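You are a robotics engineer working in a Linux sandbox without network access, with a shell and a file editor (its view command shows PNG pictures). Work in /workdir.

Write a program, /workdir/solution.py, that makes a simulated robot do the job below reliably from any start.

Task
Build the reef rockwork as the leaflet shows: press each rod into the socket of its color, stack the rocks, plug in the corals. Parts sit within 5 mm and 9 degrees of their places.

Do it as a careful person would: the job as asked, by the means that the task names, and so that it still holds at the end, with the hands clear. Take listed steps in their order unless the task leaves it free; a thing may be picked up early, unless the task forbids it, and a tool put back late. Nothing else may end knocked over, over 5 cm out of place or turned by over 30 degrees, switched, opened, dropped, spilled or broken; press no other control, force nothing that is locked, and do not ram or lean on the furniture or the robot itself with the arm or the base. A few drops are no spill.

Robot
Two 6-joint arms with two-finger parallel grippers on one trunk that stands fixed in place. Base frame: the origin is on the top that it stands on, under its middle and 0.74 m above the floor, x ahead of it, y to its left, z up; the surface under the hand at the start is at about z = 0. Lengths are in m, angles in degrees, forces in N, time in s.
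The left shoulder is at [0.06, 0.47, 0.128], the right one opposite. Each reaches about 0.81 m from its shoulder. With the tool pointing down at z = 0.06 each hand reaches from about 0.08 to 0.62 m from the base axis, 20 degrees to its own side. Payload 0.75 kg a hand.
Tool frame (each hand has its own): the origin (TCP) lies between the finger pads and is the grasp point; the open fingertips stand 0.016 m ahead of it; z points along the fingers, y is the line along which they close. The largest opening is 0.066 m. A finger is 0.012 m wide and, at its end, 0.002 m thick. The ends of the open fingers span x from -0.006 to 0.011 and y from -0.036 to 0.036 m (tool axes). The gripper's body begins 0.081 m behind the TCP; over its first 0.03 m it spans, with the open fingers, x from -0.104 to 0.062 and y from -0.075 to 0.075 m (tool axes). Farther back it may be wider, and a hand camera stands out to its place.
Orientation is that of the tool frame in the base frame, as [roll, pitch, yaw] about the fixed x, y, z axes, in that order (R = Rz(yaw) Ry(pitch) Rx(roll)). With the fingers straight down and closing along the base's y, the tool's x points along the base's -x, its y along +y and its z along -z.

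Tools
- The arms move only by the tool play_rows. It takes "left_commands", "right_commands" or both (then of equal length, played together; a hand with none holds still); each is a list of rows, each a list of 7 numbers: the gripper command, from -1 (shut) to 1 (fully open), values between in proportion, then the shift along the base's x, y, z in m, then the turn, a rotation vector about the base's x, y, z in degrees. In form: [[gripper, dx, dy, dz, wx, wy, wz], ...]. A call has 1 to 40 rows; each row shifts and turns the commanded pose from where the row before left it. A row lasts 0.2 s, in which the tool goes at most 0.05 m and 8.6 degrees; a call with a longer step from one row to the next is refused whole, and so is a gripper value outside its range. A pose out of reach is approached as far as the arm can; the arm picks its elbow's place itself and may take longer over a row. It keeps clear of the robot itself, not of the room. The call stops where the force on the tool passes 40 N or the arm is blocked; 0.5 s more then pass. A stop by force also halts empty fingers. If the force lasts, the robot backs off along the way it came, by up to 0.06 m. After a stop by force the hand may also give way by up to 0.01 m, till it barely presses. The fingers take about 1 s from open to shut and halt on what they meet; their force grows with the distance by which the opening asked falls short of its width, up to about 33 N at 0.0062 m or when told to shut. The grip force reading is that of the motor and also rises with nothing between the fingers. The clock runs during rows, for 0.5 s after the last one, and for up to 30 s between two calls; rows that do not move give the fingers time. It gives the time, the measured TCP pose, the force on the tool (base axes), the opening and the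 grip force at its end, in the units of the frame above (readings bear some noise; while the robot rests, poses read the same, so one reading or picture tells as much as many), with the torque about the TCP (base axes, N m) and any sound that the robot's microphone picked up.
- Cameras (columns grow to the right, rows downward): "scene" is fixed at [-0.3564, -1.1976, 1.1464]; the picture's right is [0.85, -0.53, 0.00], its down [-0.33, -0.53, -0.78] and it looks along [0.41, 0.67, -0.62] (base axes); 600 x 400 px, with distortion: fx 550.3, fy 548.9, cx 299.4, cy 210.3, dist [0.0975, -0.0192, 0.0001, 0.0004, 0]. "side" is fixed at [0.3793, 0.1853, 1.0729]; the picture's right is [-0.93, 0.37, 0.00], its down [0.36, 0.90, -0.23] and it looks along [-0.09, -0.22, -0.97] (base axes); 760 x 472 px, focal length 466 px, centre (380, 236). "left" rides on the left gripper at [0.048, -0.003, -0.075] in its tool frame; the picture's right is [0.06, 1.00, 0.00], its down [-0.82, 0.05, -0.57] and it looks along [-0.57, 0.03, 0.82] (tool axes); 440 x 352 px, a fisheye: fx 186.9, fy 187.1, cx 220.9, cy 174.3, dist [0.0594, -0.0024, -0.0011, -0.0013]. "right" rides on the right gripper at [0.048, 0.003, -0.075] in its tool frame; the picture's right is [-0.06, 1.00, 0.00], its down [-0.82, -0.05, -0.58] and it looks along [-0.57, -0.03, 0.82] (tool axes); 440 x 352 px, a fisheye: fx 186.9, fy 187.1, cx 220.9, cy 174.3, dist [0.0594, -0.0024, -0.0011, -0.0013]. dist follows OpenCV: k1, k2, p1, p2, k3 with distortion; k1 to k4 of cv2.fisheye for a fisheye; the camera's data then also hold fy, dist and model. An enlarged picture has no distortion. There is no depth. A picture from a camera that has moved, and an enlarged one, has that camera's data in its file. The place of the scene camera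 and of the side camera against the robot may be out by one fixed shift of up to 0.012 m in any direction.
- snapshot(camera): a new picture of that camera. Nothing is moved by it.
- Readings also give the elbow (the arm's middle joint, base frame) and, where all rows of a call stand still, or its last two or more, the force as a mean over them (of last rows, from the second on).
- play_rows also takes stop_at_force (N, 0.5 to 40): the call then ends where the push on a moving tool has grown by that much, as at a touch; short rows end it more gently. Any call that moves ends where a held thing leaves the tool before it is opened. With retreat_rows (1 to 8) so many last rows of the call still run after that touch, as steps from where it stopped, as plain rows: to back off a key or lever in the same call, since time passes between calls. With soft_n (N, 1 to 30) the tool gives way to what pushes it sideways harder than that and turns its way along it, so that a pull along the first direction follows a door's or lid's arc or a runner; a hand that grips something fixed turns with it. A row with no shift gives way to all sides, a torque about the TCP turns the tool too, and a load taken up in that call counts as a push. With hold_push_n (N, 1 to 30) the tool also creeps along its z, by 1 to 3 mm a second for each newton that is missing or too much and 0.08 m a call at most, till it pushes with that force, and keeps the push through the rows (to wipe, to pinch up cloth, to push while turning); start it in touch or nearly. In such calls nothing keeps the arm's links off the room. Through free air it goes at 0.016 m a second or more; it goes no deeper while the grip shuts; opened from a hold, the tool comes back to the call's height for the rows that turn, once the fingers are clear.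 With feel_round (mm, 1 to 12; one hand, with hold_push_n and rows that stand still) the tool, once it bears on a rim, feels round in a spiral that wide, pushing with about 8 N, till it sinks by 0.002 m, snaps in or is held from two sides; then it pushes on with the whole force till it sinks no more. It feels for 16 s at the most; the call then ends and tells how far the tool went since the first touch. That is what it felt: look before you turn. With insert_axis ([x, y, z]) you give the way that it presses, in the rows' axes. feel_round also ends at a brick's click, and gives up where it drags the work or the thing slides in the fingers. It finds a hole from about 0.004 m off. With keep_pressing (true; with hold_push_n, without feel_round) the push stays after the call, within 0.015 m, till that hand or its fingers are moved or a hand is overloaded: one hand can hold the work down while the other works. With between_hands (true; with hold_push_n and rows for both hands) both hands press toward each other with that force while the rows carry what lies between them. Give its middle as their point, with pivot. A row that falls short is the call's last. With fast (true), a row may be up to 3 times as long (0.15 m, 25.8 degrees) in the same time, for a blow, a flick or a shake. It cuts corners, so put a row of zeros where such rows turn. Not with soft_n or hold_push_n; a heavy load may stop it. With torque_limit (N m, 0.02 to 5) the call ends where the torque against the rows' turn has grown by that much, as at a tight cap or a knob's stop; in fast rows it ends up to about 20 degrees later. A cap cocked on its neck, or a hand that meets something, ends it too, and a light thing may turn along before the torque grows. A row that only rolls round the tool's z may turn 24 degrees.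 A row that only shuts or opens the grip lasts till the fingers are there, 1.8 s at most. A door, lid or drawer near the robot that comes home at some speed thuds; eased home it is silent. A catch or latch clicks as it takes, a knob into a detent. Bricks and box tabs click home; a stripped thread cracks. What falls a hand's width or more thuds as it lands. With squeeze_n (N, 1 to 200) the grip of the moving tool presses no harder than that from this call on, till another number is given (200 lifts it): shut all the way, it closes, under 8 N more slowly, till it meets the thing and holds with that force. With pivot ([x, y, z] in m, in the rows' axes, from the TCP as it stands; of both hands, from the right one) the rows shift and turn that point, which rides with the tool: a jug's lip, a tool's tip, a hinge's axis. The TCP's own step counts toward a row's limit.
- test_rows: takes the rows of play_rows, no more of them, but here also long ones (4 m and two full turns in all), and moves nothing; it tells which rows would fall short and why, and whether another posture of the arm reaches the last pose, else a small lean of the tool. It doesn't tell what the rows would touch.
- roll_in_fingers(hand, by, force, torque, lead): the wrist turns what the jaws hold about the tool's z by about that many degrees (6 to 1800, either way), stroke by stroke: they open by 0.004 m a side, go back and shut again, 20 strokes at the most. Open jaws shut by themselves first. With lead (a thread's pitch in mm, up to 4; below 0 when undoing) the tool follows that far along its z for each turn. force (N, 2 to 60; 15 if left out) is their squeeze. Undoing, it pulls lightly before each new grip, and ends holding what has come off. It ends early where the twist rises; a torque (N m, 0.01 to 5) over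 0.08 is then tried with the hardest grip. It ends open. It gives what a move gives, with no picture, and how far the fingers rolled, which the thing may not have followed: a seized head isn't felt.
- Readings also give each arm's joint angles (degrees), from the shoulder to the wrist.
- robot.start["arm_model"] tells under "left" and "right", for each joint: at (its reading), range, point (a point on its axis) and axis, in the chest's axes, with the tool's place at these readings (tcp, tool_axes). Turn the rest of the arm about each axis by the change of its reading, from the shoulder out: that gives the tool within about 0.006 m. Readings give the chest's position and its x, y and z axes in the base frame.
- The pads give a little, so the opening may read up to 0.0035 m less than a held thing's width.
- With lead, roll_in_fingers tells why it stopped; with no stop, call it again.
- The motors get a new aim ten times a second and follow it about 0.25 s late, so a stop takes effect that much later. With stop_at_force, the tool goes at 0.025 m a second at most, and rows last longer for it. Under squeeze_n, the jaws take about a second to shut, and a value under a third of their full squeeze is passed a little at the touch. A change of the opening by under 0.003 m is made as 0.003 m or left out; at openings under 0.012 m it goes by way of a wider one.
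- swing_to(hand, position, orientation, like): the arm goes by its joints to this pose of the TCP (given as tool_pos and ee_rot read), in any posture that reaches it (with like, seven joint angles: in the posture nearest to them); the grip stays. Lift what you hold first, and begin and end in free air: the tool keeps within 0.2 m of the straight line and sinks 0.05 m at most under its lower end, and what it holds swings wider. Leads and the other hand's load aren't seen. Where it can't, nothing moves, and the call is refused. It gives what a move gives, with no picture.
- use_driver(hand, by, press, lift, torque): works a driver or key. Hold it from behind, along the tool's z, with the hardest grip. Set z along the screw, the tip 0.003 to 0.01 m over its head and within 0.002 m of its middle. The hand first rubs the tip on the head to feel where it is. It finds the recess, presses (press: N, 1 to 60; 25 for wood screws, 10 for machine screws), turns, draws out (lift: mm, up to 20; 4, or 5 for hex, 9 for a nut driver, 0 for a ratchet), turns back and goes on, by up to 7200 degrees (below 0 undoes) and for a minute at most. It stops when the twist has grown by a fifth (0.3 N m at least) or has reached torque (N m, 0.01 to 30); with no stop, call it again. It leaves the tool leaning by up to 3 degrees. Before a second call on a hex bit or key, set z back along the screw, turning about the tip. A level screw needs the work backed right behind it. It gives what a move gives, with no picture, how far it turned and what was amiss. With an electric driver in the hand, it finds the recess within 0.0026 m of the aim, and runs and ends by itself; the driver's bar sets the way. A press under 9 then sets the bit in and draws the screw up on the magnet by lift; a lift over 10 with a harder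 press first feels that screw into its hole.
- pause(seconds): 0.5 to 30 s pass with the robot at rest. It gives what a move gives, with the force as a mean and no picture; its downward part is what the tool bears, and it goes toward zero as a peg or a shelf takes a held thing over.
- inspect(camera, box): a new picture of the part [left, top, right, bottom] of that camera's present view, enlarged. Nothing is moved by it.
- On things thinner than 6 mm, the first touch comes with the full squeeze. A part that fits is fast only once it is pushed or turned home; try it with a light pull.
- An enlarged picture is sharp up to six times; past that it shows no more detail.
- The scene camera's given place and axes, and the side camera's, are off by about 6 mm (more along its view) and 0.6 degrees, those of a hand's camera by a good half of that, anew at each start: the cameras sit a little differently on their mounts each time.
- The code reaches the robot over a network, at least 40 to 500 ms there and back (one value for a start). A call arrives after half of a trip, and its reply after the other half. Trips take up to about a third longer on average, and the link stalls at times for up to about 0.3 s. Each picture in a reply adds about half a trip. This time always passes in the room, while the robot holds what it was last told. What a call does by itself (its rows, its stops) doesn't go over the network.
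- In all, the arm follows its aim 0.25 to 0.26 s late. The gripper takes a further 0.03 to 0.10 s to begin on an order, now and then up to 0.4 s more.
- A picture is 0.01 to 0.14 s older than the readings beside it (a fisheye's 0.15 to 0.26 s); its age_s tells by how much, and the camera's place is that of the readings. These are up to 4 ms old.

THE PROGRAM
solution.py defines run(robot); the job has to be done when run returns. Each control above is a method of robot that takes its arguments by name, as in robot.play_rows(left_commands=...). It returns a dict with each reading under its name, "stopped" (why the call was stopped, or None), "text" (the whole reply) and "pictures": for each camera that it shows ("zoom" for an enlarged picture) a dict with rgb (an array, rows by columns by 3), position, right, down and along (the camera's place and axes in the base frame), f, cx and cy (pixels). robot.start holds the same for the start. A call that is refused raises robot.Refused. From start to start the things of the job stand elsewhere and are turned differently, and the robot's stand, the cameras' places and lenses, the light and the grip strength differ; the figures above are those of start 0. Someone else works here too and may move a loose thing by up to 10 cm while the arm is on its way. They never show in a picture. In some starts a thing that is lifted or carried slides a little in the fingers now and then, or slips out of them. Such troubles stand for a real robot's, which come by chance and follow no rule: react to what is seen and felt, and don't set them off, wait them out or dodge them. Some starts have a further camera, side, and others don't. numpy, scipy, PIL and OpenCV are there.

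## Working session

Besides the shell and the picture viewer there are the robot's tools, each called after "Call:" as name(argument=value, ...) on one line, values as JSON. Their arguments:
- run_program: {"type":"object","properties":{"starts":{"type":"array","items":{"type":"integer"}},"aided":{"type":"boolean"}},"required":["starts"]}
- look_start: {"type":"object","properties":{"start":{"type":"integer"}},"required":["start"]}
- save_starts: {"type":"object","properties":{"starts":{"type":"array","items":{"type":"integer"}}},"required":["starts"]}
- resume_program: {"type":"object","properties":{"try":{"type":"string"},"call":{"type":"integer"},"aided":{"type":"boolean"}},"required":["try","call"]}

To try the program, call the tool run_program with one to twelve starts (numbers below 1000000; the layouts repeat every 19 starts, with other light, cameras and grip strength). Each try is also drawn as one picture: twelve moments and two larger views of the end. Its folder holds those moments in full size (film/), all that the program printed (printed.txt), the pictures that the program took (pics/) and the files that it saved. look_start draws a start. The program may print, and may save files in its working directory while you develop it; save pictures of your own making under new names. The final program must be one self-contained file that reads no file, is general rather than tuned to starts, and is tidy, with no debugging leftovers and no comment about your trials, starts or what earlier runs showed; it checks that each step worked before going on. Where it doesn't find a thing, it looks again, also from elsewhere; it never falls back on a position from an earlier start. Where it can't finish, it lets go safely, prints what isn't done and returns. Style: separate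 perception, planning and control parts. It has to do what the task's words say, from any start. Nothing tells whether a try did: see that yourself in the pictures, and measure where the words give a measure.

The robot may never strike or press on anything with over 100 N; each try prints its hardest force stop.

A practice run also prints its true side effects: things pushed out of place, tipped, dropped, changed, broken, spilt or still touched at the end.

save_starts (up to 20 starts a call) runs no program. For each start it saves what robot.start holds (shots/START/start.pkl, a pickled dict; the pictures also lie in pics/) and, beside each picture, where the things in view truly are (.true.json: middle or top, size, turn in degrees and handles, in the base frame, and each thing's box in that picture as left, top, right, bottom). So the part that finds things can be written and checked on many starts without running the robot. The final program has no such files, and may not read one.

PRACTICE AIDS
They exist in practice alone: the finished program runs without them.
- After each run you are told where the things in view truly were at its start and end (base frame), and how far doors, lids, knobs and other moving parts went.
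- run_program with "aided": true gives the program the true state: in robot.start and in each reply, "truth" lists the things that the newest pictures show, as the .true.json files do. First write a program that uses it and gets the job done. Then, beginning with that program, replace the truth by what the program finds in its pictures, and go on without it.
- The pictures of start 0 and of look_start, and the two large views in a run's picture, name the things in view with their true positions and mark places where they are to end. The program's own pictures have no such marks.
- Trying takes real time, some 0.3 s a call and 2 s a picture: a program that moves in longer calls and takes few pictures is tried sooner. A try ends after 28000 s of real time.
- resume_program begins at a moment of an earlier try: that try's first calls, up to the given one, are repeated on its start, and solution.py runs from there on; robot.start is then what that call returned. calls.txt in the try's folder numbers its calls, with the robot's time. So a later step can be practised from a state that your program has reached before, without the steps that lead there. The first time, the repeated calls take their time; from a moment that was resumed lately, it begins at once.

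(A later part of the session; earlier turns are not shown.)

```bash
cd /workdir/dev/src; cat 00_head.py 10_kit.py 20_geometry.py 25_camera.py 28_parts.py
```

```text
"""Builds the reef rockwork: rods into their sockets, rocks onto the rods, corals into the rocks."""

import itertools
import time
from dataclasses import dataclass
from functools import cached_property

import cv2
import numpy as np
from scipy.ndimage import gaussian_filter1d, map_coordinates
from scipy.optimize import least_squares
from scipy.spatial.transform import Rotation
# =============================================================================
# The kit and the gripper (lengths in m)
# =============================================================================

FULL_GAP = 0.066
PLATE_SIZE = (0.31, 0.12, 0.018)
HOLDER_SIZE = (0.17, 0.06, 0.028)
LEAFLET_SIZE = (0.42, 0.193, 0.265)
SOCKET_X = {"orange": -0.095, "yellow": 0.015, "green": 0.105}
SOCKETS = np.array([(x, 0.0, PLATE_SIZE[2]) for x in SOCKET_X.values()])
SOCKET_DEPTH = 0.012
RING_RADIUS = 0.0131
ROD_RADIUS = 0.005
HOLE_RADIUS = 0.006
PLUG_RADIUS, PLUG_BOTTOM, PLUG_TOP = 0.013, 0.012, 0.020

# Colours as log(red / green), log(blue / green) and log brightness over that of the table.
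TONES = {
    "table": (-0.196, -0.124, 0.0), "wood": (0.11, -0.21, 0.4), "plug": (0.04, -0.03, 0.3),
    "plate": (-0.02, 0.02, -0.2), "white": (0.0, -0.04, 0.6), "beige": (0.12, -0.29, 0.25),
    "purple": (0.27, 0.46, -0.1), "pink": (0.34, 0.13, 0.25), "grey": (-0.04, 0.05, -0.05),
    "orange": (0.68, -0.72, -0.05), "yellow": (0.12, -1.0, 0.0), "green": (-0.66, -0.75, -0.2),
    "teal": (-0.95, -0.03, -0.35)}
# =============================================================================
# Geometry: poses are 4x4 matrices, angles are radians
# =============================================================================

UP = np.array([0.0, 0.0, 1.0])
DOWN = np.diag([-1.0, 1.0, -1.0])
rad = np.radians


def turn(vector):
    return Rotation.from_rotvec(vector).as_matrix()


def turn_vector(matrix):
    return Rotation.from_matrix(matrix).as_rotvec()


def about(axis, angle):
    """Rotation(s) about the coordinate axis 0, 1 or 2."""
    return turn(np.multiply.outer(angle, np.eye(3)[axis]))


def pose(position=(0.0, 0.0, 0.0), rotation=np.eye(3)):
    shape = np.broadcast_shapes(np.shape(position)[:-1], np.shape(rotation)[:-2])
    result = np.zeros(shape + (4, 4))
    result[..., :3, :3] = rotation
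    result[..., :3, 3] = position
    result[..., 3, 3] = 1.0
    return result


def flat_pose(x, y, yaw, z=0.0):
    return pose((x, y, z), about(2, yaw))


def inverse(frame):
    return np.linalg.inv(frame)


def apply(frame, points):
    """Points (n, 3) of a frame, or of a stack of frames, in the parent frame."""
    points = np.asarray(points, float)
    if points.ndim == 1:
        return frame[..., :3, :3] @ points + frame[..., :3, 3]
    return points @ np.swapaxes(frame[..., :3, :3], -1, -2) + frame[..., None, :3, 3]


def shifted(frame, shift):
    result = frame.copy()
    result[..., :3, 3] += shift
    return result


def nudged(frame, step, pivot=None):
    """The frame shifted by step[:3] and turned by step[3:] about a point of the parent frame."""
    pivot = frame[:3, 3] if pivot is None else pivot
    rotation = turn(step[3:6])
    return pose(pivot + step[:3] + rotation @ (frame[:3, 3] - pivot), rotation @ frame[:3, :3])


def difference(start, end):
    """The step that nudged() needs to take one frame to the other."""
    return np.r_[end[:3, 3] - start[:3, 3], turn_vector(end[:3, :3] @ start[:3, :3].T)]


def norm(vectors):
    return np.linalg.norm(vectors, axis=-1)


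def unit(vectors):
    return vectors / (norm(vectors)[..., None] + 1e-12)


def wrap(angle):
    return (angle + np.pi) % (2 * np.pi) - np.pi


def heading_of(vector):
    return np.arctan2(vector[..., 1], vector[..., 0])


def tilt_of(frame):
    return np.arccos(np.clip(frame[..., 2, 2], -1.0, 1.0))


def circle(radius, z=0.0, count=48):
    angles = np.arange(count) * 2 * np.pi / count
    return np.c_[radius * np.cos(angles), radius * np.sin(angles), np.full(count, z)]


def hand_rotation(heading, pitch=0.0, roll=0.0):
    """Fingers down, the camera looking along the heading; pitch tips the fingers that way too."""
    return about(2, heading) @ about(1, -np.asarray(pitch)) @ about(0, roll) @ DOWN


class Kinematics:
    """Closed-form model of one arm.

    Its joint vector holds the waist's heading, the angles of the upper arm from the vertical
    and of the forearm from the upper arm, the forearm's roll, and the wrist's pitch and roll.
    """

    def __init__(self, model, chest):
        points = np.array(model["point"]) + chest
        self.shoulder = points[1]
        self.upper = norm(points[3] - points[1])
        self.fore = norm(points[5] - points[3])
        self.hand = norm(np.array(model["tcp"]) + chest - points[5])
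        arm = points[3] - points[1]
        crank = np.arctan2(norm(arm[:2]), arm[2])
        crank *= np.sign(arm[:2] @ (points[5] - points[1])[:2])
        crank -= rad(model["at"][1])
        limits = rad(np.delete(np.array(model["range"], float), 2, axis=0))
        limits += np.array([0.0, crank, -crank, 0.0, 0.0, 0.0])[:, None]
        self.low, self.high = limits[:, 0] + rad(4), limits[:, 1] - rad(4)
        # Keep away from the stretched elbow and from the wrist's singular posture.
        self.low[2], self.low[4] = rad(16), rad(14)
        self.low[3], self.high[3] = rad(-115), rad(115)

    def links(self, q):
        """Elbow, wrist and tool pose."""
        q = np.asarray(q)
        waist = about(2, q[..., 0])
        forearm = waist @ about(1, q[..., 1] + q[..., 2])
        elbow = self.shoulder + self.upper * (waist @ about(1, q[..., 1]))[..., 2]
        wrist = elbow + self.fore * forearm[..., 2]
        tool = forearm @ about(2, q[..., 3]) @ about(1, q[..., 4]) @ about(2, q[..., 5])
        return elbow, wrist, pose(wrist + self.hand * tool[..., 2], tool)

    def forward(self, q):
        return self.links(q)[2]

    def solve(self, tool):
        """Joints for tool pose(s); a pose out of reach gives a stretched elbow."""
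        reach = tool[..., :3, 3] - self.hand * tool[..., :3, 2] - self.shoulder
        waist = heading_of(reach)
        cosine = (norm(reach) ** 2 - self.upper ** 2 - self.fore ** 2) / (2 * self.upper * self.fore)
        elbow = np.arccos(np.clip(cosine, -1.0, 1.0))
        upper = np.arctan2(norm(reach[..., :2]), reach[..., 2]) - np.arctan2(
            self.fore * np.sin(elbow), self.upper + self.fore * np.cos(elbow))
        rest = np.swapaxes(about(2, waist) @ about(1, upper + elbow), -1, -2) @ tool[..., :3, :3]
        return np.stack([waist, upper, elbow,
                         np.arctan2(rest[..., 1, 2], rest[..., 0, 2]),
                         np.arccos(np.clip(rest[..., 2, 2], -1.0, 1.0)),
                         np.arctan2(rest[..., 2, 1], -rest[..., 2, 0])], axis=-1)

    def slack(self, q):
        """How far the nearest joint is from its limit."""
        return np.minimum(q - self.low, self.high - q).min(axis=-1)

    def jacobian(self, q):
        here = self.forward(q)
        return np.array([difference(here, moved) for moved in self.forward(q + 1e-5 * np.eye(6))]).T / 1e-5
class Lens:
    """Maps between camera-frame directions and pixels (the first pixel's middle is 0.5, 0.5)."""

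    def __init__(self, picture):
        self.focal = np.array([picture["f"], picture.get("fy", picture["f"])], float)
        self.centre = np.array([picture["cx"], picture["cy"]], float)
        self.size = np.array(picture["rgb"].shape[1::-1])
        self.fisheye = picture.get("model") == "fisheye"
        self.angles = np.linspace(0.0, 1.75, 400)
        if self.fisheye:
            terms = self.angles[:, None] ** np.array([2, 4, 6, 8])
            self.radii = self.angles * (1 + terms @ np.array(picture["dist"][:4]))

    def project(self, points):
        if not self.fisheye:
            return points[..., :2] / np.maximum(points[..., 2:], 1e-3) * self.focal + self.centre
        radius = np.interp(np.arctan2(norm(points[..., :2]), points[..., 2]), self.angles, self.radii)
        return unit(points[..., :2]) * radius[..., None] * self.focal + self.centre

    def rays(self, pixels):
        flat = (np.asarray(pixels, float) - self.centre) / self.focal
        angle = np.interp(norm(flat), self.radii, self.angles) if self.fisheye else np.arctan(norm(flat))
        return np.concatenate([unit(flat) * np.sin(angle)[..., None], np.cos(angle)[..., None]], axis=-1)

    def shows(self, pixels, margin=0.0):
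        return np.all((pixels > margin) & (pixels < self.size - margin), axis=-1)


def camera_of(picture):
    """The camera's pose as the robot reports it."""
    left, _, right = np.linalg.svd(np.c_[picture["right"], picture["down"], picture["along"]])
    return pose(picture["position"], left @ right)


def tool_of(reply, side):
    """The tool's pose as the robot reports it."""
    return pose(reply[side + "_tool_pos"],
                Rotation.from_euler("xyz", reply[side + "_ee_rot"], degrees=True).as_matrix())


class ArmModel(Kinematics):
    """An arm's kinematics with its hand camera and the corrections found by calibration."""

    def __init__(self, start, side):
        super().__init__(start["arm_model"][side], np.array(start["chest position"]))
        self.side = side
        self.outward = np.sign(self.shoulder[1])
        self.lens = Lens(start["pictures"][side])
        self.given_mount = inverse(tool_of(start, side)) @ camera_of(start["pictures"][side])
        self.errors = np.zeros(12)  # six joint offsets, then the camera's shift and turn
        self.cast = np.zeros(3, np.float32)  # undoes the camera's colour cast

    @property
    def offsets(self):
        return self.errors[:6]

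    def mount(self, errors=None):
        return nudged(self.given_mount, (self.errors if errors is None else errors)[6:])

    def camera(self, motors, errors=None):
        """True camera pose(s) for the motors' readings."""
        errors = self.errors if errors is None else errors
        return self.forward(motors + errors[:6]) @ self.mount(errors)


def finger_spheres(gap):
    """Spheres (x, y, z, radius) in the tool frame that fill both wedge-shaped fingers."""
    spheres = []
    for z in (0.0135, 0.007, -0.001, -0.011, -0.023, -0.038, -0.056):
        back = (0.016 - z) / 0.085
        radius = np.clip(0.001 + 0.015 * back, 0.002, 0.011)
        for x in np.linspace(-0.003 - 0.033 * back + radius, 0.008 + 0.018 * back - radius, 3):
            spheres += [(x, side * (gap / 2 + 0.003 * back + radius), z, radius) for side in (-1, 1)]
    return np.array(spheres)


def gripper_corners(gap):
    """Corners of convex pieces, in the tool frame, that cover the fingers with a small margin."""
    pieces = []
    for side, span in itertools.product((-1, 1), ((0.018, -0.01), (-0.01, -0.035), (-0.035, -0.066))):
        corners = []
        for z in span:
            back = (0.016 - z) / 0.085
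            corners += [(x, side * (gap / 2 + y), z) for x in (-0.008 - 0.032 * back, 0.0125 + 0.017 * back)
                        for y in (-0.002, 0.005 + 0.034 * back)]
        pieces.append(np.array(corners))
    for side in (-1, 1):  # the sliders that carry them
        pieces.append(np.array(list(itertools.product(
            (-0.045, 0.018), (side * (gap / 2 + 0.012), side * (gap / 2 + 0.06)), (-0.045, -0.072)))))
    return pieces


def box_spheres(low, high, radius=0.009):
    """Spheres that cover the surface of a box."""
    low, high = np.add(low, radius / 2), np.subtract(high, radius / 2)
    axes = [np.linspace(a, b, int((b - a) / 0.028) + 2) for a, b in zip(low, high)]
    grid = np.array(list(itertools.product(*axes)))
    shell = grid[(np.isclose(grid, low) | np.isclose(grid, high)).any(axis=1)]
    return np.c_[shell, np.full(len(shell), radius)]


PALM_SPHERES = np.vstack([
    box_spheres((-0.034, -0.076, -0.112), (0.026, 0.076, -0.069)),    # the fingers' rail
    box_spheres((0.036, -0.010, -0.099), (0.062, 0.010, -0.077)),     # the fisheye camera
    box_spheres((-0.125, -0.028, -0.140), (-0.068, 0.028, -0.085)),   # the camera housing opposite
    [(0.0, 0.0, z, 0.042) for z in (-0.13, -0.16, -0.2)]])            # the wrist
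# =============================================================================
# The things of the job. A thing's frame lies in the middle of its underside.
# =============================================================================

class Thing:
    """Something that stands on the table; its frame is None until it has been found."""

    def __init__(self, name, colour, size):
        self.name, self.colour, self.size = name, colour, np.array(size)
        self.frame = None

    @property
    def height(self):
        return self.size[2]

    @property
    def middle(self):
        return apply(self.frame, UP * self.height / 2)

    def blocks(self):
        return [Block(self.frame @ pose(UP * self.height / 2), self.size / 2)]


class Leaflet(Thing):
    """A card folded like a tent, with its ridge along x."""

    def blocks(self):
        width, depth, height = self.size
        return [Block(self.frame @ pose((0.0, side * depth / 4, height / 2), about(0, side * np.arctan2(depth / 2, height))),
                      (width / 2, 0.002, np.hypot(depth / 2, height) / 2), 0.005) for side in (-1, 1)]


class Part(Thing):
    """A part of the rockwork; `seat` is its place in the plate's frame."""
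    spins = np.zeros(1)

    def __init__(self, name, colour, size, sockets, level):
        super().__init__(name, colour, size)
        self.sockets = sockets
        self.seat = pose((np.mean([SOCKET_X[socket] for socket in sockets]), 0.0, level))
        self.placed = False


class RoundPart(Part):
    """A part whose turn about its own axis does not matter."""
    spins = rad(np.arange(0, 360, 15))

    def blocks(self):
        radius = self.size[0] / 2
        return [Block(self.frame @ pose(UP * (self.height - radius / 2) / 2), (0.0, 0.0, self.height / 2 - 0.75 * radius), radius)]


class Rod(RoundPart):
    opening = 0.036

    def __init__(self, colour, length):
        super().__init__(colour + " rod", colour, (2 * ROD_RADIUS, 2 * ROD_RADIUS, length), [colour],
                         PLATE_SIZE[2] - SOCKET_DEPTH)
        self.cloud = np.vstack([circle(ROD_RADIUS - 0.001), circle(ROD_RADIUS, 0.001),
                                circle(ROD_RADIUS, length - 0.001), circle(ROD_RADIUS - 0.001, length)])
        self.spheres = np.array([(0.0, 0.0, z, ROD_RADIUS) for z in np.linspace(ROD_RADIUS, length, 10)])

    def contours(self, frame, eye):
        return [Contour(*hull_contour(apply(frame, self.cloud), eye, 0.0015), coloured(self.colour), 0.00025)]


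class Coral(RoundPart):
    opening = 0.046

    def __init__(self, name, colour, height, socket, rock_top):
        super().__init__(name, colour, (2 * PLUG_RADIUS, 2 * PLUG_RADIUS, height), [socket], rock_top - PLUG_BOTTOM)
        self.disc = np.vstack([circle(PLUG_RADIUS, PLUG_BOTTOM), circle(PLUG_RADIUS, PLUG_TOP)])
        self.cloud = np.vstack([circle(ROD_RADIUS), self.disc, circle(PLUG_RADIUS, height)])
        self.spheres = np.array([(0.0, 0.0, 0.005, 0.005), (0.0, 0.0, 0.02, 0.013), (0.0, 0.0, height - 0.012, 0.013)])

    def contours(self, frame, eye):
        return [Contour(*hull_contour(apply(frame, self.disc), eye, 0.0015), coloured("plug"), 0.00025)]


class Rock(Part):
    opening = FULL_GAP

    def __init__(self, name, colour, size, sockets, level):
        super().__init__(name, colour, size, sockets, level)
        self.holes = np.array([(SOCKET_X[socket] - self.seat[0, 3], 0.0, self.height) for socket in sockets])
        self.cloud = np.vstack([circle(0.5 * r, z) * self.size for r, z in ((0.7, 0), (0.95, 0.25), (1, 0.5), (0.95, 0.75), (0.65, 1))])
        radius = self.height / 2
        self.spheres = np.array([(x, y, radius, radius) for x in np.linspace(-1, 1, 7) * (self.size[0] / 2 - radius)
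                                 for y in np.array([-1, 1]) * (self.size[1] / 2 - radius)])

    def blocks(self):
        return [Block(self.frame @ pose(UP * self.height / 2), self.size / 2 - 0.014, 0.014)]

    def contours(self, frame, eye):
        return [Contour(*hull_contour(apply(frame, self.cloud), eye), coloured(self.colour), 0.002)] + [
            Contour(*rim_contour(frame, hole, HOLE_RADIUS, eye), dark, 0.0004, 0.004) for hole in self.holes]


def leaflet_parts():
    """The parts in the leaflet's order, each with the height at which it comes to sit."""
    top = dict.fromkeys(SOCKET_X, PLATE_SIZE[2])
    parts = [Rod("orange", 0.1), Rod("yellow", 0.068), Rod("green", 0.082)]
    for name, colour, size, sockets in (
            ("white rock", "white", (0.089, 0.058, 0.042), ["orange"]),
            ("beige rock", "beige", (0.076, 0.056, 0.042), ["yellow"]),
            ("purple rock", "purple", (0.075, 0.053, 0.05), ["green"]),
            ("long arch rock", "white", (0.168, 0.05, 0.03), ["orange", "yellow"]),
            ("pink rock", "pink", (0.067, 0.048, 0.032), ["orange"]),
            ("grey rock", "grey", (0.06, 0.049, 0.036), ["green"])):
        parts.append(Rock(name, colour, size, sockets, top[sockets[0]]))
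        top.update({socket: top[socket] + size[2] for socket in sockets})
    for name, colour, height, socket in (("teal staghorn coral", "teal", 0.055, "orange"),
                                         ("orange polyp coral", "orange", 0.038, "yellow"),
                                         ("green brain coral", "green", 0.043, "green")):
        parts.append(Coral(name, colour, height, socket, top[socket]))
    return parts


class Scene:
    """What is known about where everything is."""

    def __init__(self):
        self.plate = Thing("plate", "plate", PLATE_SIZE)
        self.holders = [Thing("holder", "wood", HOLDER_SIZE) for _ in range(2)]
        self.leaflet = Leaflet("leaflet", "white", LEAFLET_SIZE)
        self.parts = leaflet_parts()

    @property
    def things(self):
        return [self.plate, self.leaflet, *self.holders, *self.parts]

    def blocks(self, without=()):
        return [block for thing in self.things if thing.frame is not None and thing not in without
                for block in thing.blocks()]

    def move_plate(self, frame):
        """Takes a new pose of the plate, which carries what has been built."""
        for part in self.parts:
            if part.placed:
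                part.frame = frame @ inverse(self.plate.frame) @ part.frame
        self.plate.frame = frame
```

```bash
cd /workdir/dev/src; cat 30_view.py 35_contour.py 40_plate.py 50_space.py
```

```text
# =============================================================================
# Perception: pictures and colours
# =============================================================================

def tones_of(rgb):
    logs = np.log(np.asarray(rgb, np.float32) + 3.0)
    return np.stack([logs[..., 0] - logs[..., 1], logs[..., 2] - logs[..., 1], logs.mean(axis=-1)], axis=-1)


def tone_distance(tones, colour):
    """Squared distance from a colour, in its own spreads; shade and gloss change its saturation."""
    hue, brightness = np.float32(TONES[colour][:2]), TONES[colour][2]
    strength = np.clip(tones[..., :2] @ hue / (hue @ hue), 0.6, 1.7)
    spread = 0.04 + 0.1 * norm(hue) * strength
    return ((((tones[..., :2] - strength[..., None] * hue) ** 2).sum(axis=-1)) / spread ** 2
            + ((tones[..., 2] - brightness) / 0.5) ** 2)


def likeness(tones, *colours):
    """From 0 to 1: how much more the tones look like one of the colours than like anything else."""
    own = sum(np.exp(-0.5 * tone_distance(tones, colour)) for colour in colours)
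    rival = 0.0 if "table" in colours else np.exp(-0.5 * tone_distance(tones, "table"))
    return own / (own + rival + 0.01)


class View:
    """A hand camera's picture together with the arm's posture."""

    def __init__(self, picture, model, gap):
        self.rgb, self.lens, self.model, self.gap = picture["rgb"], Lens(picture), model, gap
        self.motors = model.solve(camera_of(picture) @ inverse(model.given_mount))

    @property
    def camera(self):
        return self.model.camera(self.motors)

    @property
    def eye(self):
        return self.camera[:3, 3]

    @property
    def tool(self):
        return self.model.forward(self.motors + self.model.offsets)

    @cached_property
    def tones(self):
        return tones_of(cv2.GaussianBlur(self.rgb, (0, 0), 0.6)) + self.model.cast

    @cached_property
    def clear(self):
        """Mask of the pixels that show the room rather than the gripper or the lens's rim."""
        mask = np.ones(self.rgb.shape[:2], np.uint8)
        to_camera = inverse(self.model.mount())
        for corners in gripper_corners(self.gap):
            shares = np.linspace(0.0, 1.0, 5)[:, None, None, None]
            edges = (corners[:, None] * shares + corners[None] * (1 - shares)).reshape(-1, 3)
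            pixels = np.clip(self.lens.project(apply(to_camera, edges)), -2e4, 2e4)
            cv2.fillConvexPoly(mask, cv2.convexHull(pixels.astype(np.int32)), 0)
        if self.lens.fisheye:
            rows, columns = np.indices(mask.shape)
            mask[(np.hypot(columns - self.lens.centre[0], rows - self.lens.centre[1]) > 208) | (rows > 315)] = 0
        return mask

    def project(self, points):
        return self.lens.project(apply(inverse(self.camera), points))

    def rays(self, pixels):
        return self.lens.rays(pixels) @ self.camera[:3, :3].T

    def on_level(self, pixels, height):
        """Where the pixels' rays meet a horizontal plane."""
        rays = self.rays(pixels)
        return self.eye + rays * ((height - self.eye[2]) / np.minimum(rays[..., 2:], -1e-3))

    def sample(self, image, pixels):
        """Values of an image of this view at an (n, m, 2) array of pixels; zero outside it."""
        pixels = np.clip(pixels - 0.5, -9, 9999).astype(np.float32)
        return cv2.remap(np.asarray(image, np.float32), pixels, None, cv2.INTER_LINEAR)

    def shows(self, pixels):
        return self.sample(self.clear, pixels) > 0.99


def colour_cast(views):
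    """What brings the table's tone in one camera's pictures to its reference."""
    spots = np.stack(np.meshgrid(np.arange(0.1, 0.45, 0.01), np.arange(-0.55, 0.55, 0.01), [0.0]), -1)[:, :, 0]
    tones = []
    for view in views:
        pixels = view.project(spots)
        steep = norm(spots[..., :2] - view.eye[:2]) < 0.8 * view.eye[2]
        tones.append(tones_of(view.sample(view.rgb, pixels))[view.shows(pixels) & steep])
    tones = np.vstack(tones)
    greener = tones[:, :2].sum(axis=1) < np.percentile(tones[:, :2].sum(axis=1), 75)
    return np.float32(TONES["table"] - np.median(tones[greener], axis=0))
# =============================================================================
# Perception: fitting a thing's contours to pictures
# =============================================================================

@dataclass
class Contour:
    """Points in space at which a camera should see an edge, with the directions out of the thing."""
    points: np.ndarray
    normals: np.ndarray
    inside: object        # maps tones along the normals to how much they look like the inside
    spread: float         # how exactly the model describes the edge
    reach: float = 1.0    # the farthest that the edge is sought


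def coloured(*colours):
    return lambda tones: likeness(tones, *colours)


def dark(tones):
    brightness = np.exp(tones[..., 2])
    surround = np.percentile(brightness[:, -8:], 60)
    return np.clip(1.25 - 1.25 * brightness / surround, 0.0, 1.0)


def hull_contour(cloud, eye, spacing=0.002):
    """Points and normals along the outline of a convex body, given as a cloud of points."""
    ahead = unit(cloud.mean(axis=0) - eye)
    across = unit(np.cross(ahead, np.eye(3)[np.argmin(np.abs(ahead))]))
    local = (cloud - eye) @ np.c_[across, np.cross(ahead, across), ahead]
    flat = local[:, :2] / np.maximum(local[:, 2:], 1e-3)
    order = cv2.convexHull(flat.astype(np.float32) * 1000, returnPoints=False)[:, 0]
    order = np.r_[order, order[0]]
    run = np.r_[0.0, np.cumsum(norm(np.diff(flat[order], axis=0)))] * local[:, 2].mean()
    stations = np.linspace(0.0, run[-1], int(run[-1] / spacing) + 4, endpoint=False)
    points = np.column_stack([np.interp(stations, run, cloud[order, k]) for k in range(3)])
    rays = unit(points - eye)
    normals = unit(np.cross(np.roll(rays, -1, axis=0) - np.roll(rays, 1, axis=0), rays))
    return points, normals * np.sign(((points - cloud.mean(axis=0)) * normals).sum())


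def rim_contour(frame, centre, radius, eye, count=28):
    """Points and normals along a circle that lies level in the frame."""
    spokes = circle(1.0, count=count) @ frame[:3, :3].T
    points = apply(frame, centre) + radius * spokes
    normals = unit(np.cross(np.cross(frame[:3, 2], spokes), points - eye))
    return points, normals * np.sign((normals * spokes).sum())


def find_edges(view, contour, reach):
    """How far along its normal each point's edge lies, how clear it is, and which points are in view."""
    steps = np.linspace(-1.5, 1.5, 49) * reach
    pixels = view.project(contour.points[:, None] + contour.normals[:, None] * steps[:, None])
    shown = view.shows(pixels)
    inside = np.where(shown, contour.inside(view.sample(view.tones, pixels)), 0.0)
    total = np.cumsum(np.c_[np.zeros(len(inside)), inside], axis=1)
    places = np.arange(8, 41)
    drop = (total[:, places] - total[:, places - 8] - total[:, places + 9] + total[:, places + 1]) / 8
    drop *= shown[:, places - 3] & shown[:, places + 3]
    rough = np.argmax(drop * (1 - 0.3 * (steps[places] / reach) ** 2), axis=1)
    rows = np.arange(len(rough))
    change = norm(gaussian_filter1d(view.sample(view.rgb, pixels), 2.0, axis=1, order=1))
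    near = np.exp(-0.5 * ((np.arange(49) - places[rough][:, None]) / 6.0) ** 2)
    peak = np.clip(np.argmax(change * near * shown, axis=1), 3, 45)
    for _ in range(3):
        peak = np.clip(peak + np.argmax(change[rows[:, None], peak[:, None] + (-1, 0, 1)], axis=1) - 1, 1, 47)
    before, top, after = (change[rows, peak + k] for k in (-1, 0, 1))
    part = np.clip(0.5 * (before - after) / np.minimum(before - 2 * top + after, -1e-6), -1.0, 1.0)
    return steps[peak] + part * (steps[1] - steps[0]), np.clip(drop[rows, rough], 0, 1), shown[:, 20:29].all(axis=1)


@dataclass
class Fit:
    frame: np.ndarray
    agreement: float  # share of the visible contour that lies on an edge
    seen: float       # share of the contour that is in view
    misfit: float     # mean distance of the contour from the edges


def fit_pose(contours, views, guess, spreads, reaches=(0.008, 0.004, 0.002, 0.0015), axes=np.eye(3), pivot=None):
    """Moves a thing from the guessed pose till its contours lie on the pictures' edges.

    contours(frame, eye) lists them. The spreads say how far the pose may differ from the guess,
    along and about the axes through the pivot.
    """
    pivot = guess[:3, 3] if pivot is None else pivot
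    basis = np.kron(np.eye(2), axes) * spreads
    state = np.zeros(6)
    for reach in np.repeat(reaches, 2):
        step = basis @ state
        frame, rows = nudged(guess, step, pivot), []
        for view in views:
            for contour in contours(frame, view.eye):
                offsets, clarity, shown = find_edges(view, contour, min(reach, contour.reach))
                slopes = np.c_[contour.normals, np.cross(contour.points - pivot - step[:3], contour.normals)]
                spread = np.full(len(offsets), max(contour.spread, reach / 5))
                rows.append(np.c_[slopes @ basis, offsets, spread, clarity, shown])
        rows = np.vstack(rows)
        slopes, (offsets, spread, clarity, shown) = rows[:, :6], rows[:, 6:].T
        trust, change = np.clip(2.5 * clarity - 0.3, 0.0, 1.0), np.zeros(6)
        for width in (6.0, 3.0, 2.0, 2.0):
            # Neighbouring points err alike, so each counts for less than a measurement of its own.
            weights = 0.3 * trust / spread ** 2 / (1 + ((offsets - slopes @ change) / (width * spread)) ** 2) ** 2
            change = np.linalg.solve(np.eye(6) + slopes.T * weights @ slopes, slopes.T * weights @ offsets - state)
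        state = state + change
    misses = np.where(trust > 0.3, np.abs(offsets - slopes @ change), np.inf)
    count = max(shown.sum(), 1.0)
    return Fit(nudged(guess, basis @ state, pivot), (shown * (misses < 2.5 * spread)).sum() / count,
               shown.mean(), (shown * np.minimum(misses, 0.0015)).sum() / count)
# =============================================================================
# Perception: the plate's rings, and the arms' calibration against them
# =============================================================================

def ring_spots(view, colour):
    """Points at the plate's height where the picture shows a ring-sized spot of this colour."""
    mask = ((likeness(view.tones, colour) > 0.5) & (view.clear > 0)).astype(np.uint8)
    spots = []
    for outline in cv2.findContours(mask, cv2.RETR_EXTERNAL, cv2.CHAIN_APPROX_NONE)[0]:
        if len(outline) >= 8:
            points = view.on_level(outline[:, 0] + 0.5, PLATE_SIZE[2])
            radii = norm(points - points.mean(axis=0))
            if 0.6 < radii.mean() / RING_RADIUS < 1.5 and radii.std() < 0.25 * radii.mean():
                spots.append(points.mean(axis=0))
    return spots


def find_rings(view):
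    """The three rings' places, if the picture shows them in a row at the right distances."""
    best, found = 0.02, None
    for spots in itertools.product(*(ring_spots(view, colour) for colour in SOCKET_X)):
        misfit = norm(apply(plate_through(np.array(spots)), SOCKETS) - spots).max()
        if misfit < best:
            best, found = misfit, np.array(spots)
    return found


def plate_through(rings):
    yaw = heading_of(rings[-1] - rings[0])
    return flat_pose(*(rings.mean(axis=0) - about(2, yaw) @ SOCKETS.mean(axis=0))[:2], yaw)


def ring_contours(colour, centre=np.zeros(3)):
    return lambda frame, eye: [Contour(*rim_contour(frame, centre, RING_RADIUS, eye), coloured(colour), 0.0002, 0.004)]


def ring_sightings(view):
    """For each ring that is seen well: the view, the socket's number and its direction from the camera."""
    rings, sightings = find_rings(view), []
    for index, colour in enumerate(SOCKET_X if rings is not None else ()):
        fit = fit_pose(ring_contours(colour), [view], pose(rings[index]), (0.01, 0.01, 0.01, 0, 0, 0), (0.004, 0.002))
        if fit.agreement > 0.7 and fit.seen > 0.7:
            sightings.append((view, index, unit(apply(inverse(view.camera), fit.frame[:3, 3]))))
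    return sightings


ERROR_SPREADS = np.r_[rad([1.0, 1.0, 1.0, 3.0, 3.0, 4.0]), 0.003, 0.003, 0.004, rad([0.35] * 3)]


def calibrate(models, sightings, plate):
    """Finds both arms' errors and the plate's pose; returns that and each sighting's miss."""
    groups = []
    for model in models:
        own = [sighting for sighting in sightings if sighting[0].model is model]
        groups.append((np.array([view.motors for view, _, _ in own]),
                       np.array([index for _, index, _ in own]), np.array([ray for _, _, ray in own])))

    def misses(state):
        sockets, result = apply(flat_pose(*state[24:]), SOCKETS), []
        for model, errors, (motors, indices, rays) in zip(models, state[:24].reshape(2, 12), groups):
            cameras = model.camera(motors, errors)
            local = np.einsum("nji,nj->ni", cameras[:, :3, :3], sockets[indices] - cameras[:, :3, 3])
            result.append(np.cross(local, rays)[:, :2])
        return np.vstack(result)

    state = np.r_[models[0].errors, models[1].errors, plate[:2, 3], heading_of(plate[:3, 0])]
    state = least_squares(lambda x: np.r_[misses(x).ravel() / 0.0004, x[:24] / np.tile(ERROR_SPREADS, 2)],
                          state, loss="soft_l1", x_scale="jac").x
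    models[0].errors, models[1].errors = state[:24].reshape(2, 12)
    return flat_pose(*state[24:]), norm(misses(state))
# =============================================================================
# Planning: free space and paths
# =============================================================================

@dataclass
class Block:
    """An obstacle: a box of the given half sizes, grown by a radius."""
    frame: np.ndarray
    half: tuple
    radius: float = 0.0

    def distance(self, points):
        excess = np.abs((points - self.frame[:3, 3]) @ self.frame[:3, :3]) - self.half
        return norm(np.maximum(excess, 0.0)) + np.minimum(excess.max(axis=-1), 0.0) - self.radius


def capsule(start, end, radius):
    start, end = np.asarray(start, float), np.asarray(end, float)
    rotation = Rotation.align_vectors([end - start], [UP])[0].as_matrix()
    return Block(pose((start + end) / 2, rotation), (0.0, 0.0, norm(end - start) / 2), radius)


def arm_blocks(model, q):
    """An arm as an obstacle to the other one."""
    elbow, wrist, tool = model.links(q)
    return [capsule(model.shoulder, elbow, 0.055), capsule(elbow, wrist, 0.055),
            Block(tool @ pose((-0.03, 0.0, -0.1)), (0.095, 0.076, 0.116), 0.01)]


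def trunk_blocks(models):
    """The mast and the arms' pedestals."""
    blocks = [capsule((0, 0, -0.05), (0, 0, 0.03), 0.056), capsule((0, 0, 0.06), (-0.18, 0, 0.6), 0.036)]
    for model in models:
        foot = model.shoulder * (1, 1, 0)
        blocks += [capsule(foot, foot + 0.05 * UP, 0.066), capsule(foot, model.shoulder, 0.052),
                   Block(pose(foot), (0.088, 0.088, 0.004), 0.012)]
    return blocks


class Space:
    """Tells how far one arm, with what it carries, stays from the obstacles."""

    def __init__(self, model, blocks, gap=FULL_GAP, load=None, touched=()):
        self.model, self.blocks, self.touched = model, list(blocks), list(touched)
        self.tips = finger_spheres(gap)
        self.load = np.zeros((0, 4)) if load is None else load

    def clearance(self, q):
        """Clearance for joint vectors (n, 6).

        Fingers and load may come close to things; the hand's body and the arm need more room,
        also from the blocks in `touched`, which the fingers and the load are meant to meet.
        """
        elbow, wrist, tool = self.model.links(np.atleast_2d(q))
        near = np.vstack([self.tips, self.load])
        near_points, near_radii = apply(tool, near[:, :3]), near[:, 3]
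        steps = np.linspace(0.0, 1.0, 8)[:, None]
        forearm = elbow[:, None] * steps + wrist[:, None] * (1 - steps)
        palm = apply(tool, PALM_SPHERES[:, :3])
        far_points = np.concatenate([palm, forearm], axis=1)
        far_radii = np.r_[PALM_SPHERES[:, 3], np.full(8, 0.04)] + 0.005
        gaps = [(far_points[..., 2] - far_radii).min(axis=1),
                (near_points[:, :len(self.tips), 2] - self.tips[:, 3]).min(axis=1) + 0.01]
        for block in self.blocks:
            gaps.append((block.distance(near_points) - near_radii).min(axis=1))
        for block in self.blocks + self.touched:
            gaps.append((block.distance(far_points) - far_radii).min(axis=1))
        # The hand against the arm's own upper arm, whose lower part stands behind the line to the elbow.
        along = (elbow - self.model.shoulder)[:, None]
        offset = palm - self.model.shoulder
        share = np.clip((offset * along).sum(axis=-1) / self.model.upper ** 2, 0.0, 1.0)
        gaps.append((norm(offset - share[..., None] * along) - PALM_SPHERES[:, 3] - 0.022).min(axis=1))
        return np.min(gaps, axis=0)

    def admits(self, tools, room=0.004):
        """Joints for tool poses (n, 4, 4), and their clearance (-1 where out of reach or too tight)."""
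        q = self.model.solve(tools)
        clear = np.full(len(q), -1.0)
        reached = self.model.slack(q) > 0
        if reached.any():
            clear[reached] = self.clearance(q[reached])
        return q, np.where(clear >= room, clear, -1.0)

    def raised(self, q, height):
        """The posture with the tool higher by so much, drawn in where the arm needs that."""
        tool = shifted(self.model.forward(q), height * UP)
        inward = -np.array([np.cos(q[0]), np.sin(q[0]), 0.0])
        pulls = np.array([0.0, 0.01, 0.02, 0.04, 0.06, 0.09, -0.03, -0.06, 0.13, 0.18])
        options = self.model.solve(pose(tool[:3, 3] + np.outer(pulls, inward), tool[:3, :3]))
        usable = (self.model.slack(options) > -rad(2)) & (np.abs(options - q).max(axis=1) < 1.5)
        return options[np.argmax(usable)] if usable.any() else q

    def path(self, start, goal, room=0.02):
        """Joint waypoints from start to goal that keep clear, or None."""
        ends = self.clearance([start, goal])
        end_points = self.model.forward(np.array([start, goal]))[:, :3, 3]
        neutral = self.model.solve(pose(self.model.shoulder + (0.3, 0.0, 0.15), hand_rotation(0.0)))

        def climb(q, height):
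            lift = height - self.model.forward(q)[2, 3]
            return [self.raised(q, part * lift) for part in (0.0, 1 / 3, 2 / 3, 1.0)] if lift > 0 else [q]

        def routes():
            for height in np.arange(end_points[:, 2].min(), 0.36, 0.03):
                yield climb(start, height) + climb(goal, height)[::-1]
            for height, share in itertools.product((0.2, 0.3), (0.5, 0.0, 1.0)):
                first, last = climb(start, height), climb(goal, height)[::-1]
                drawn_in = [np.r_[q[0], neutral[1:5], start[5] * (1 - share) + goal[5] * share]
                            for q in (start, goal)]
                yield first + drawn_in + last

        for wanted in (room, room / 3):
            for route in routes():
                samples = self.sampled(route)
                points = self.model.forward(samples)[:, :3, 3]
                # Near a tight end the path only has to be about as clear as that end.
                needed = np.minimum(wanted, np.min(
                    [end - 0.002 + 0.15 * np.maximum(norm(points - point) - 0.04, 0.0)
                     for end, point in zip(ends, end_points)], axis=0))
                if np.all(self.clearance(samples) >= needed):
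                    return route
        return None

    def sampled(self, route):
        pieces = [route[0][None]]
        for a, b in zip(route, route[1:]):
            count = int(np.abs(b - a) @ (0.6, 0.6, 0.5, 0.2, 0.2, 0.1) / 0.02) + 1
            pieces.append(np.linspace(a, b, count + 1)[1:])
        return np.vstack(pieces)
```

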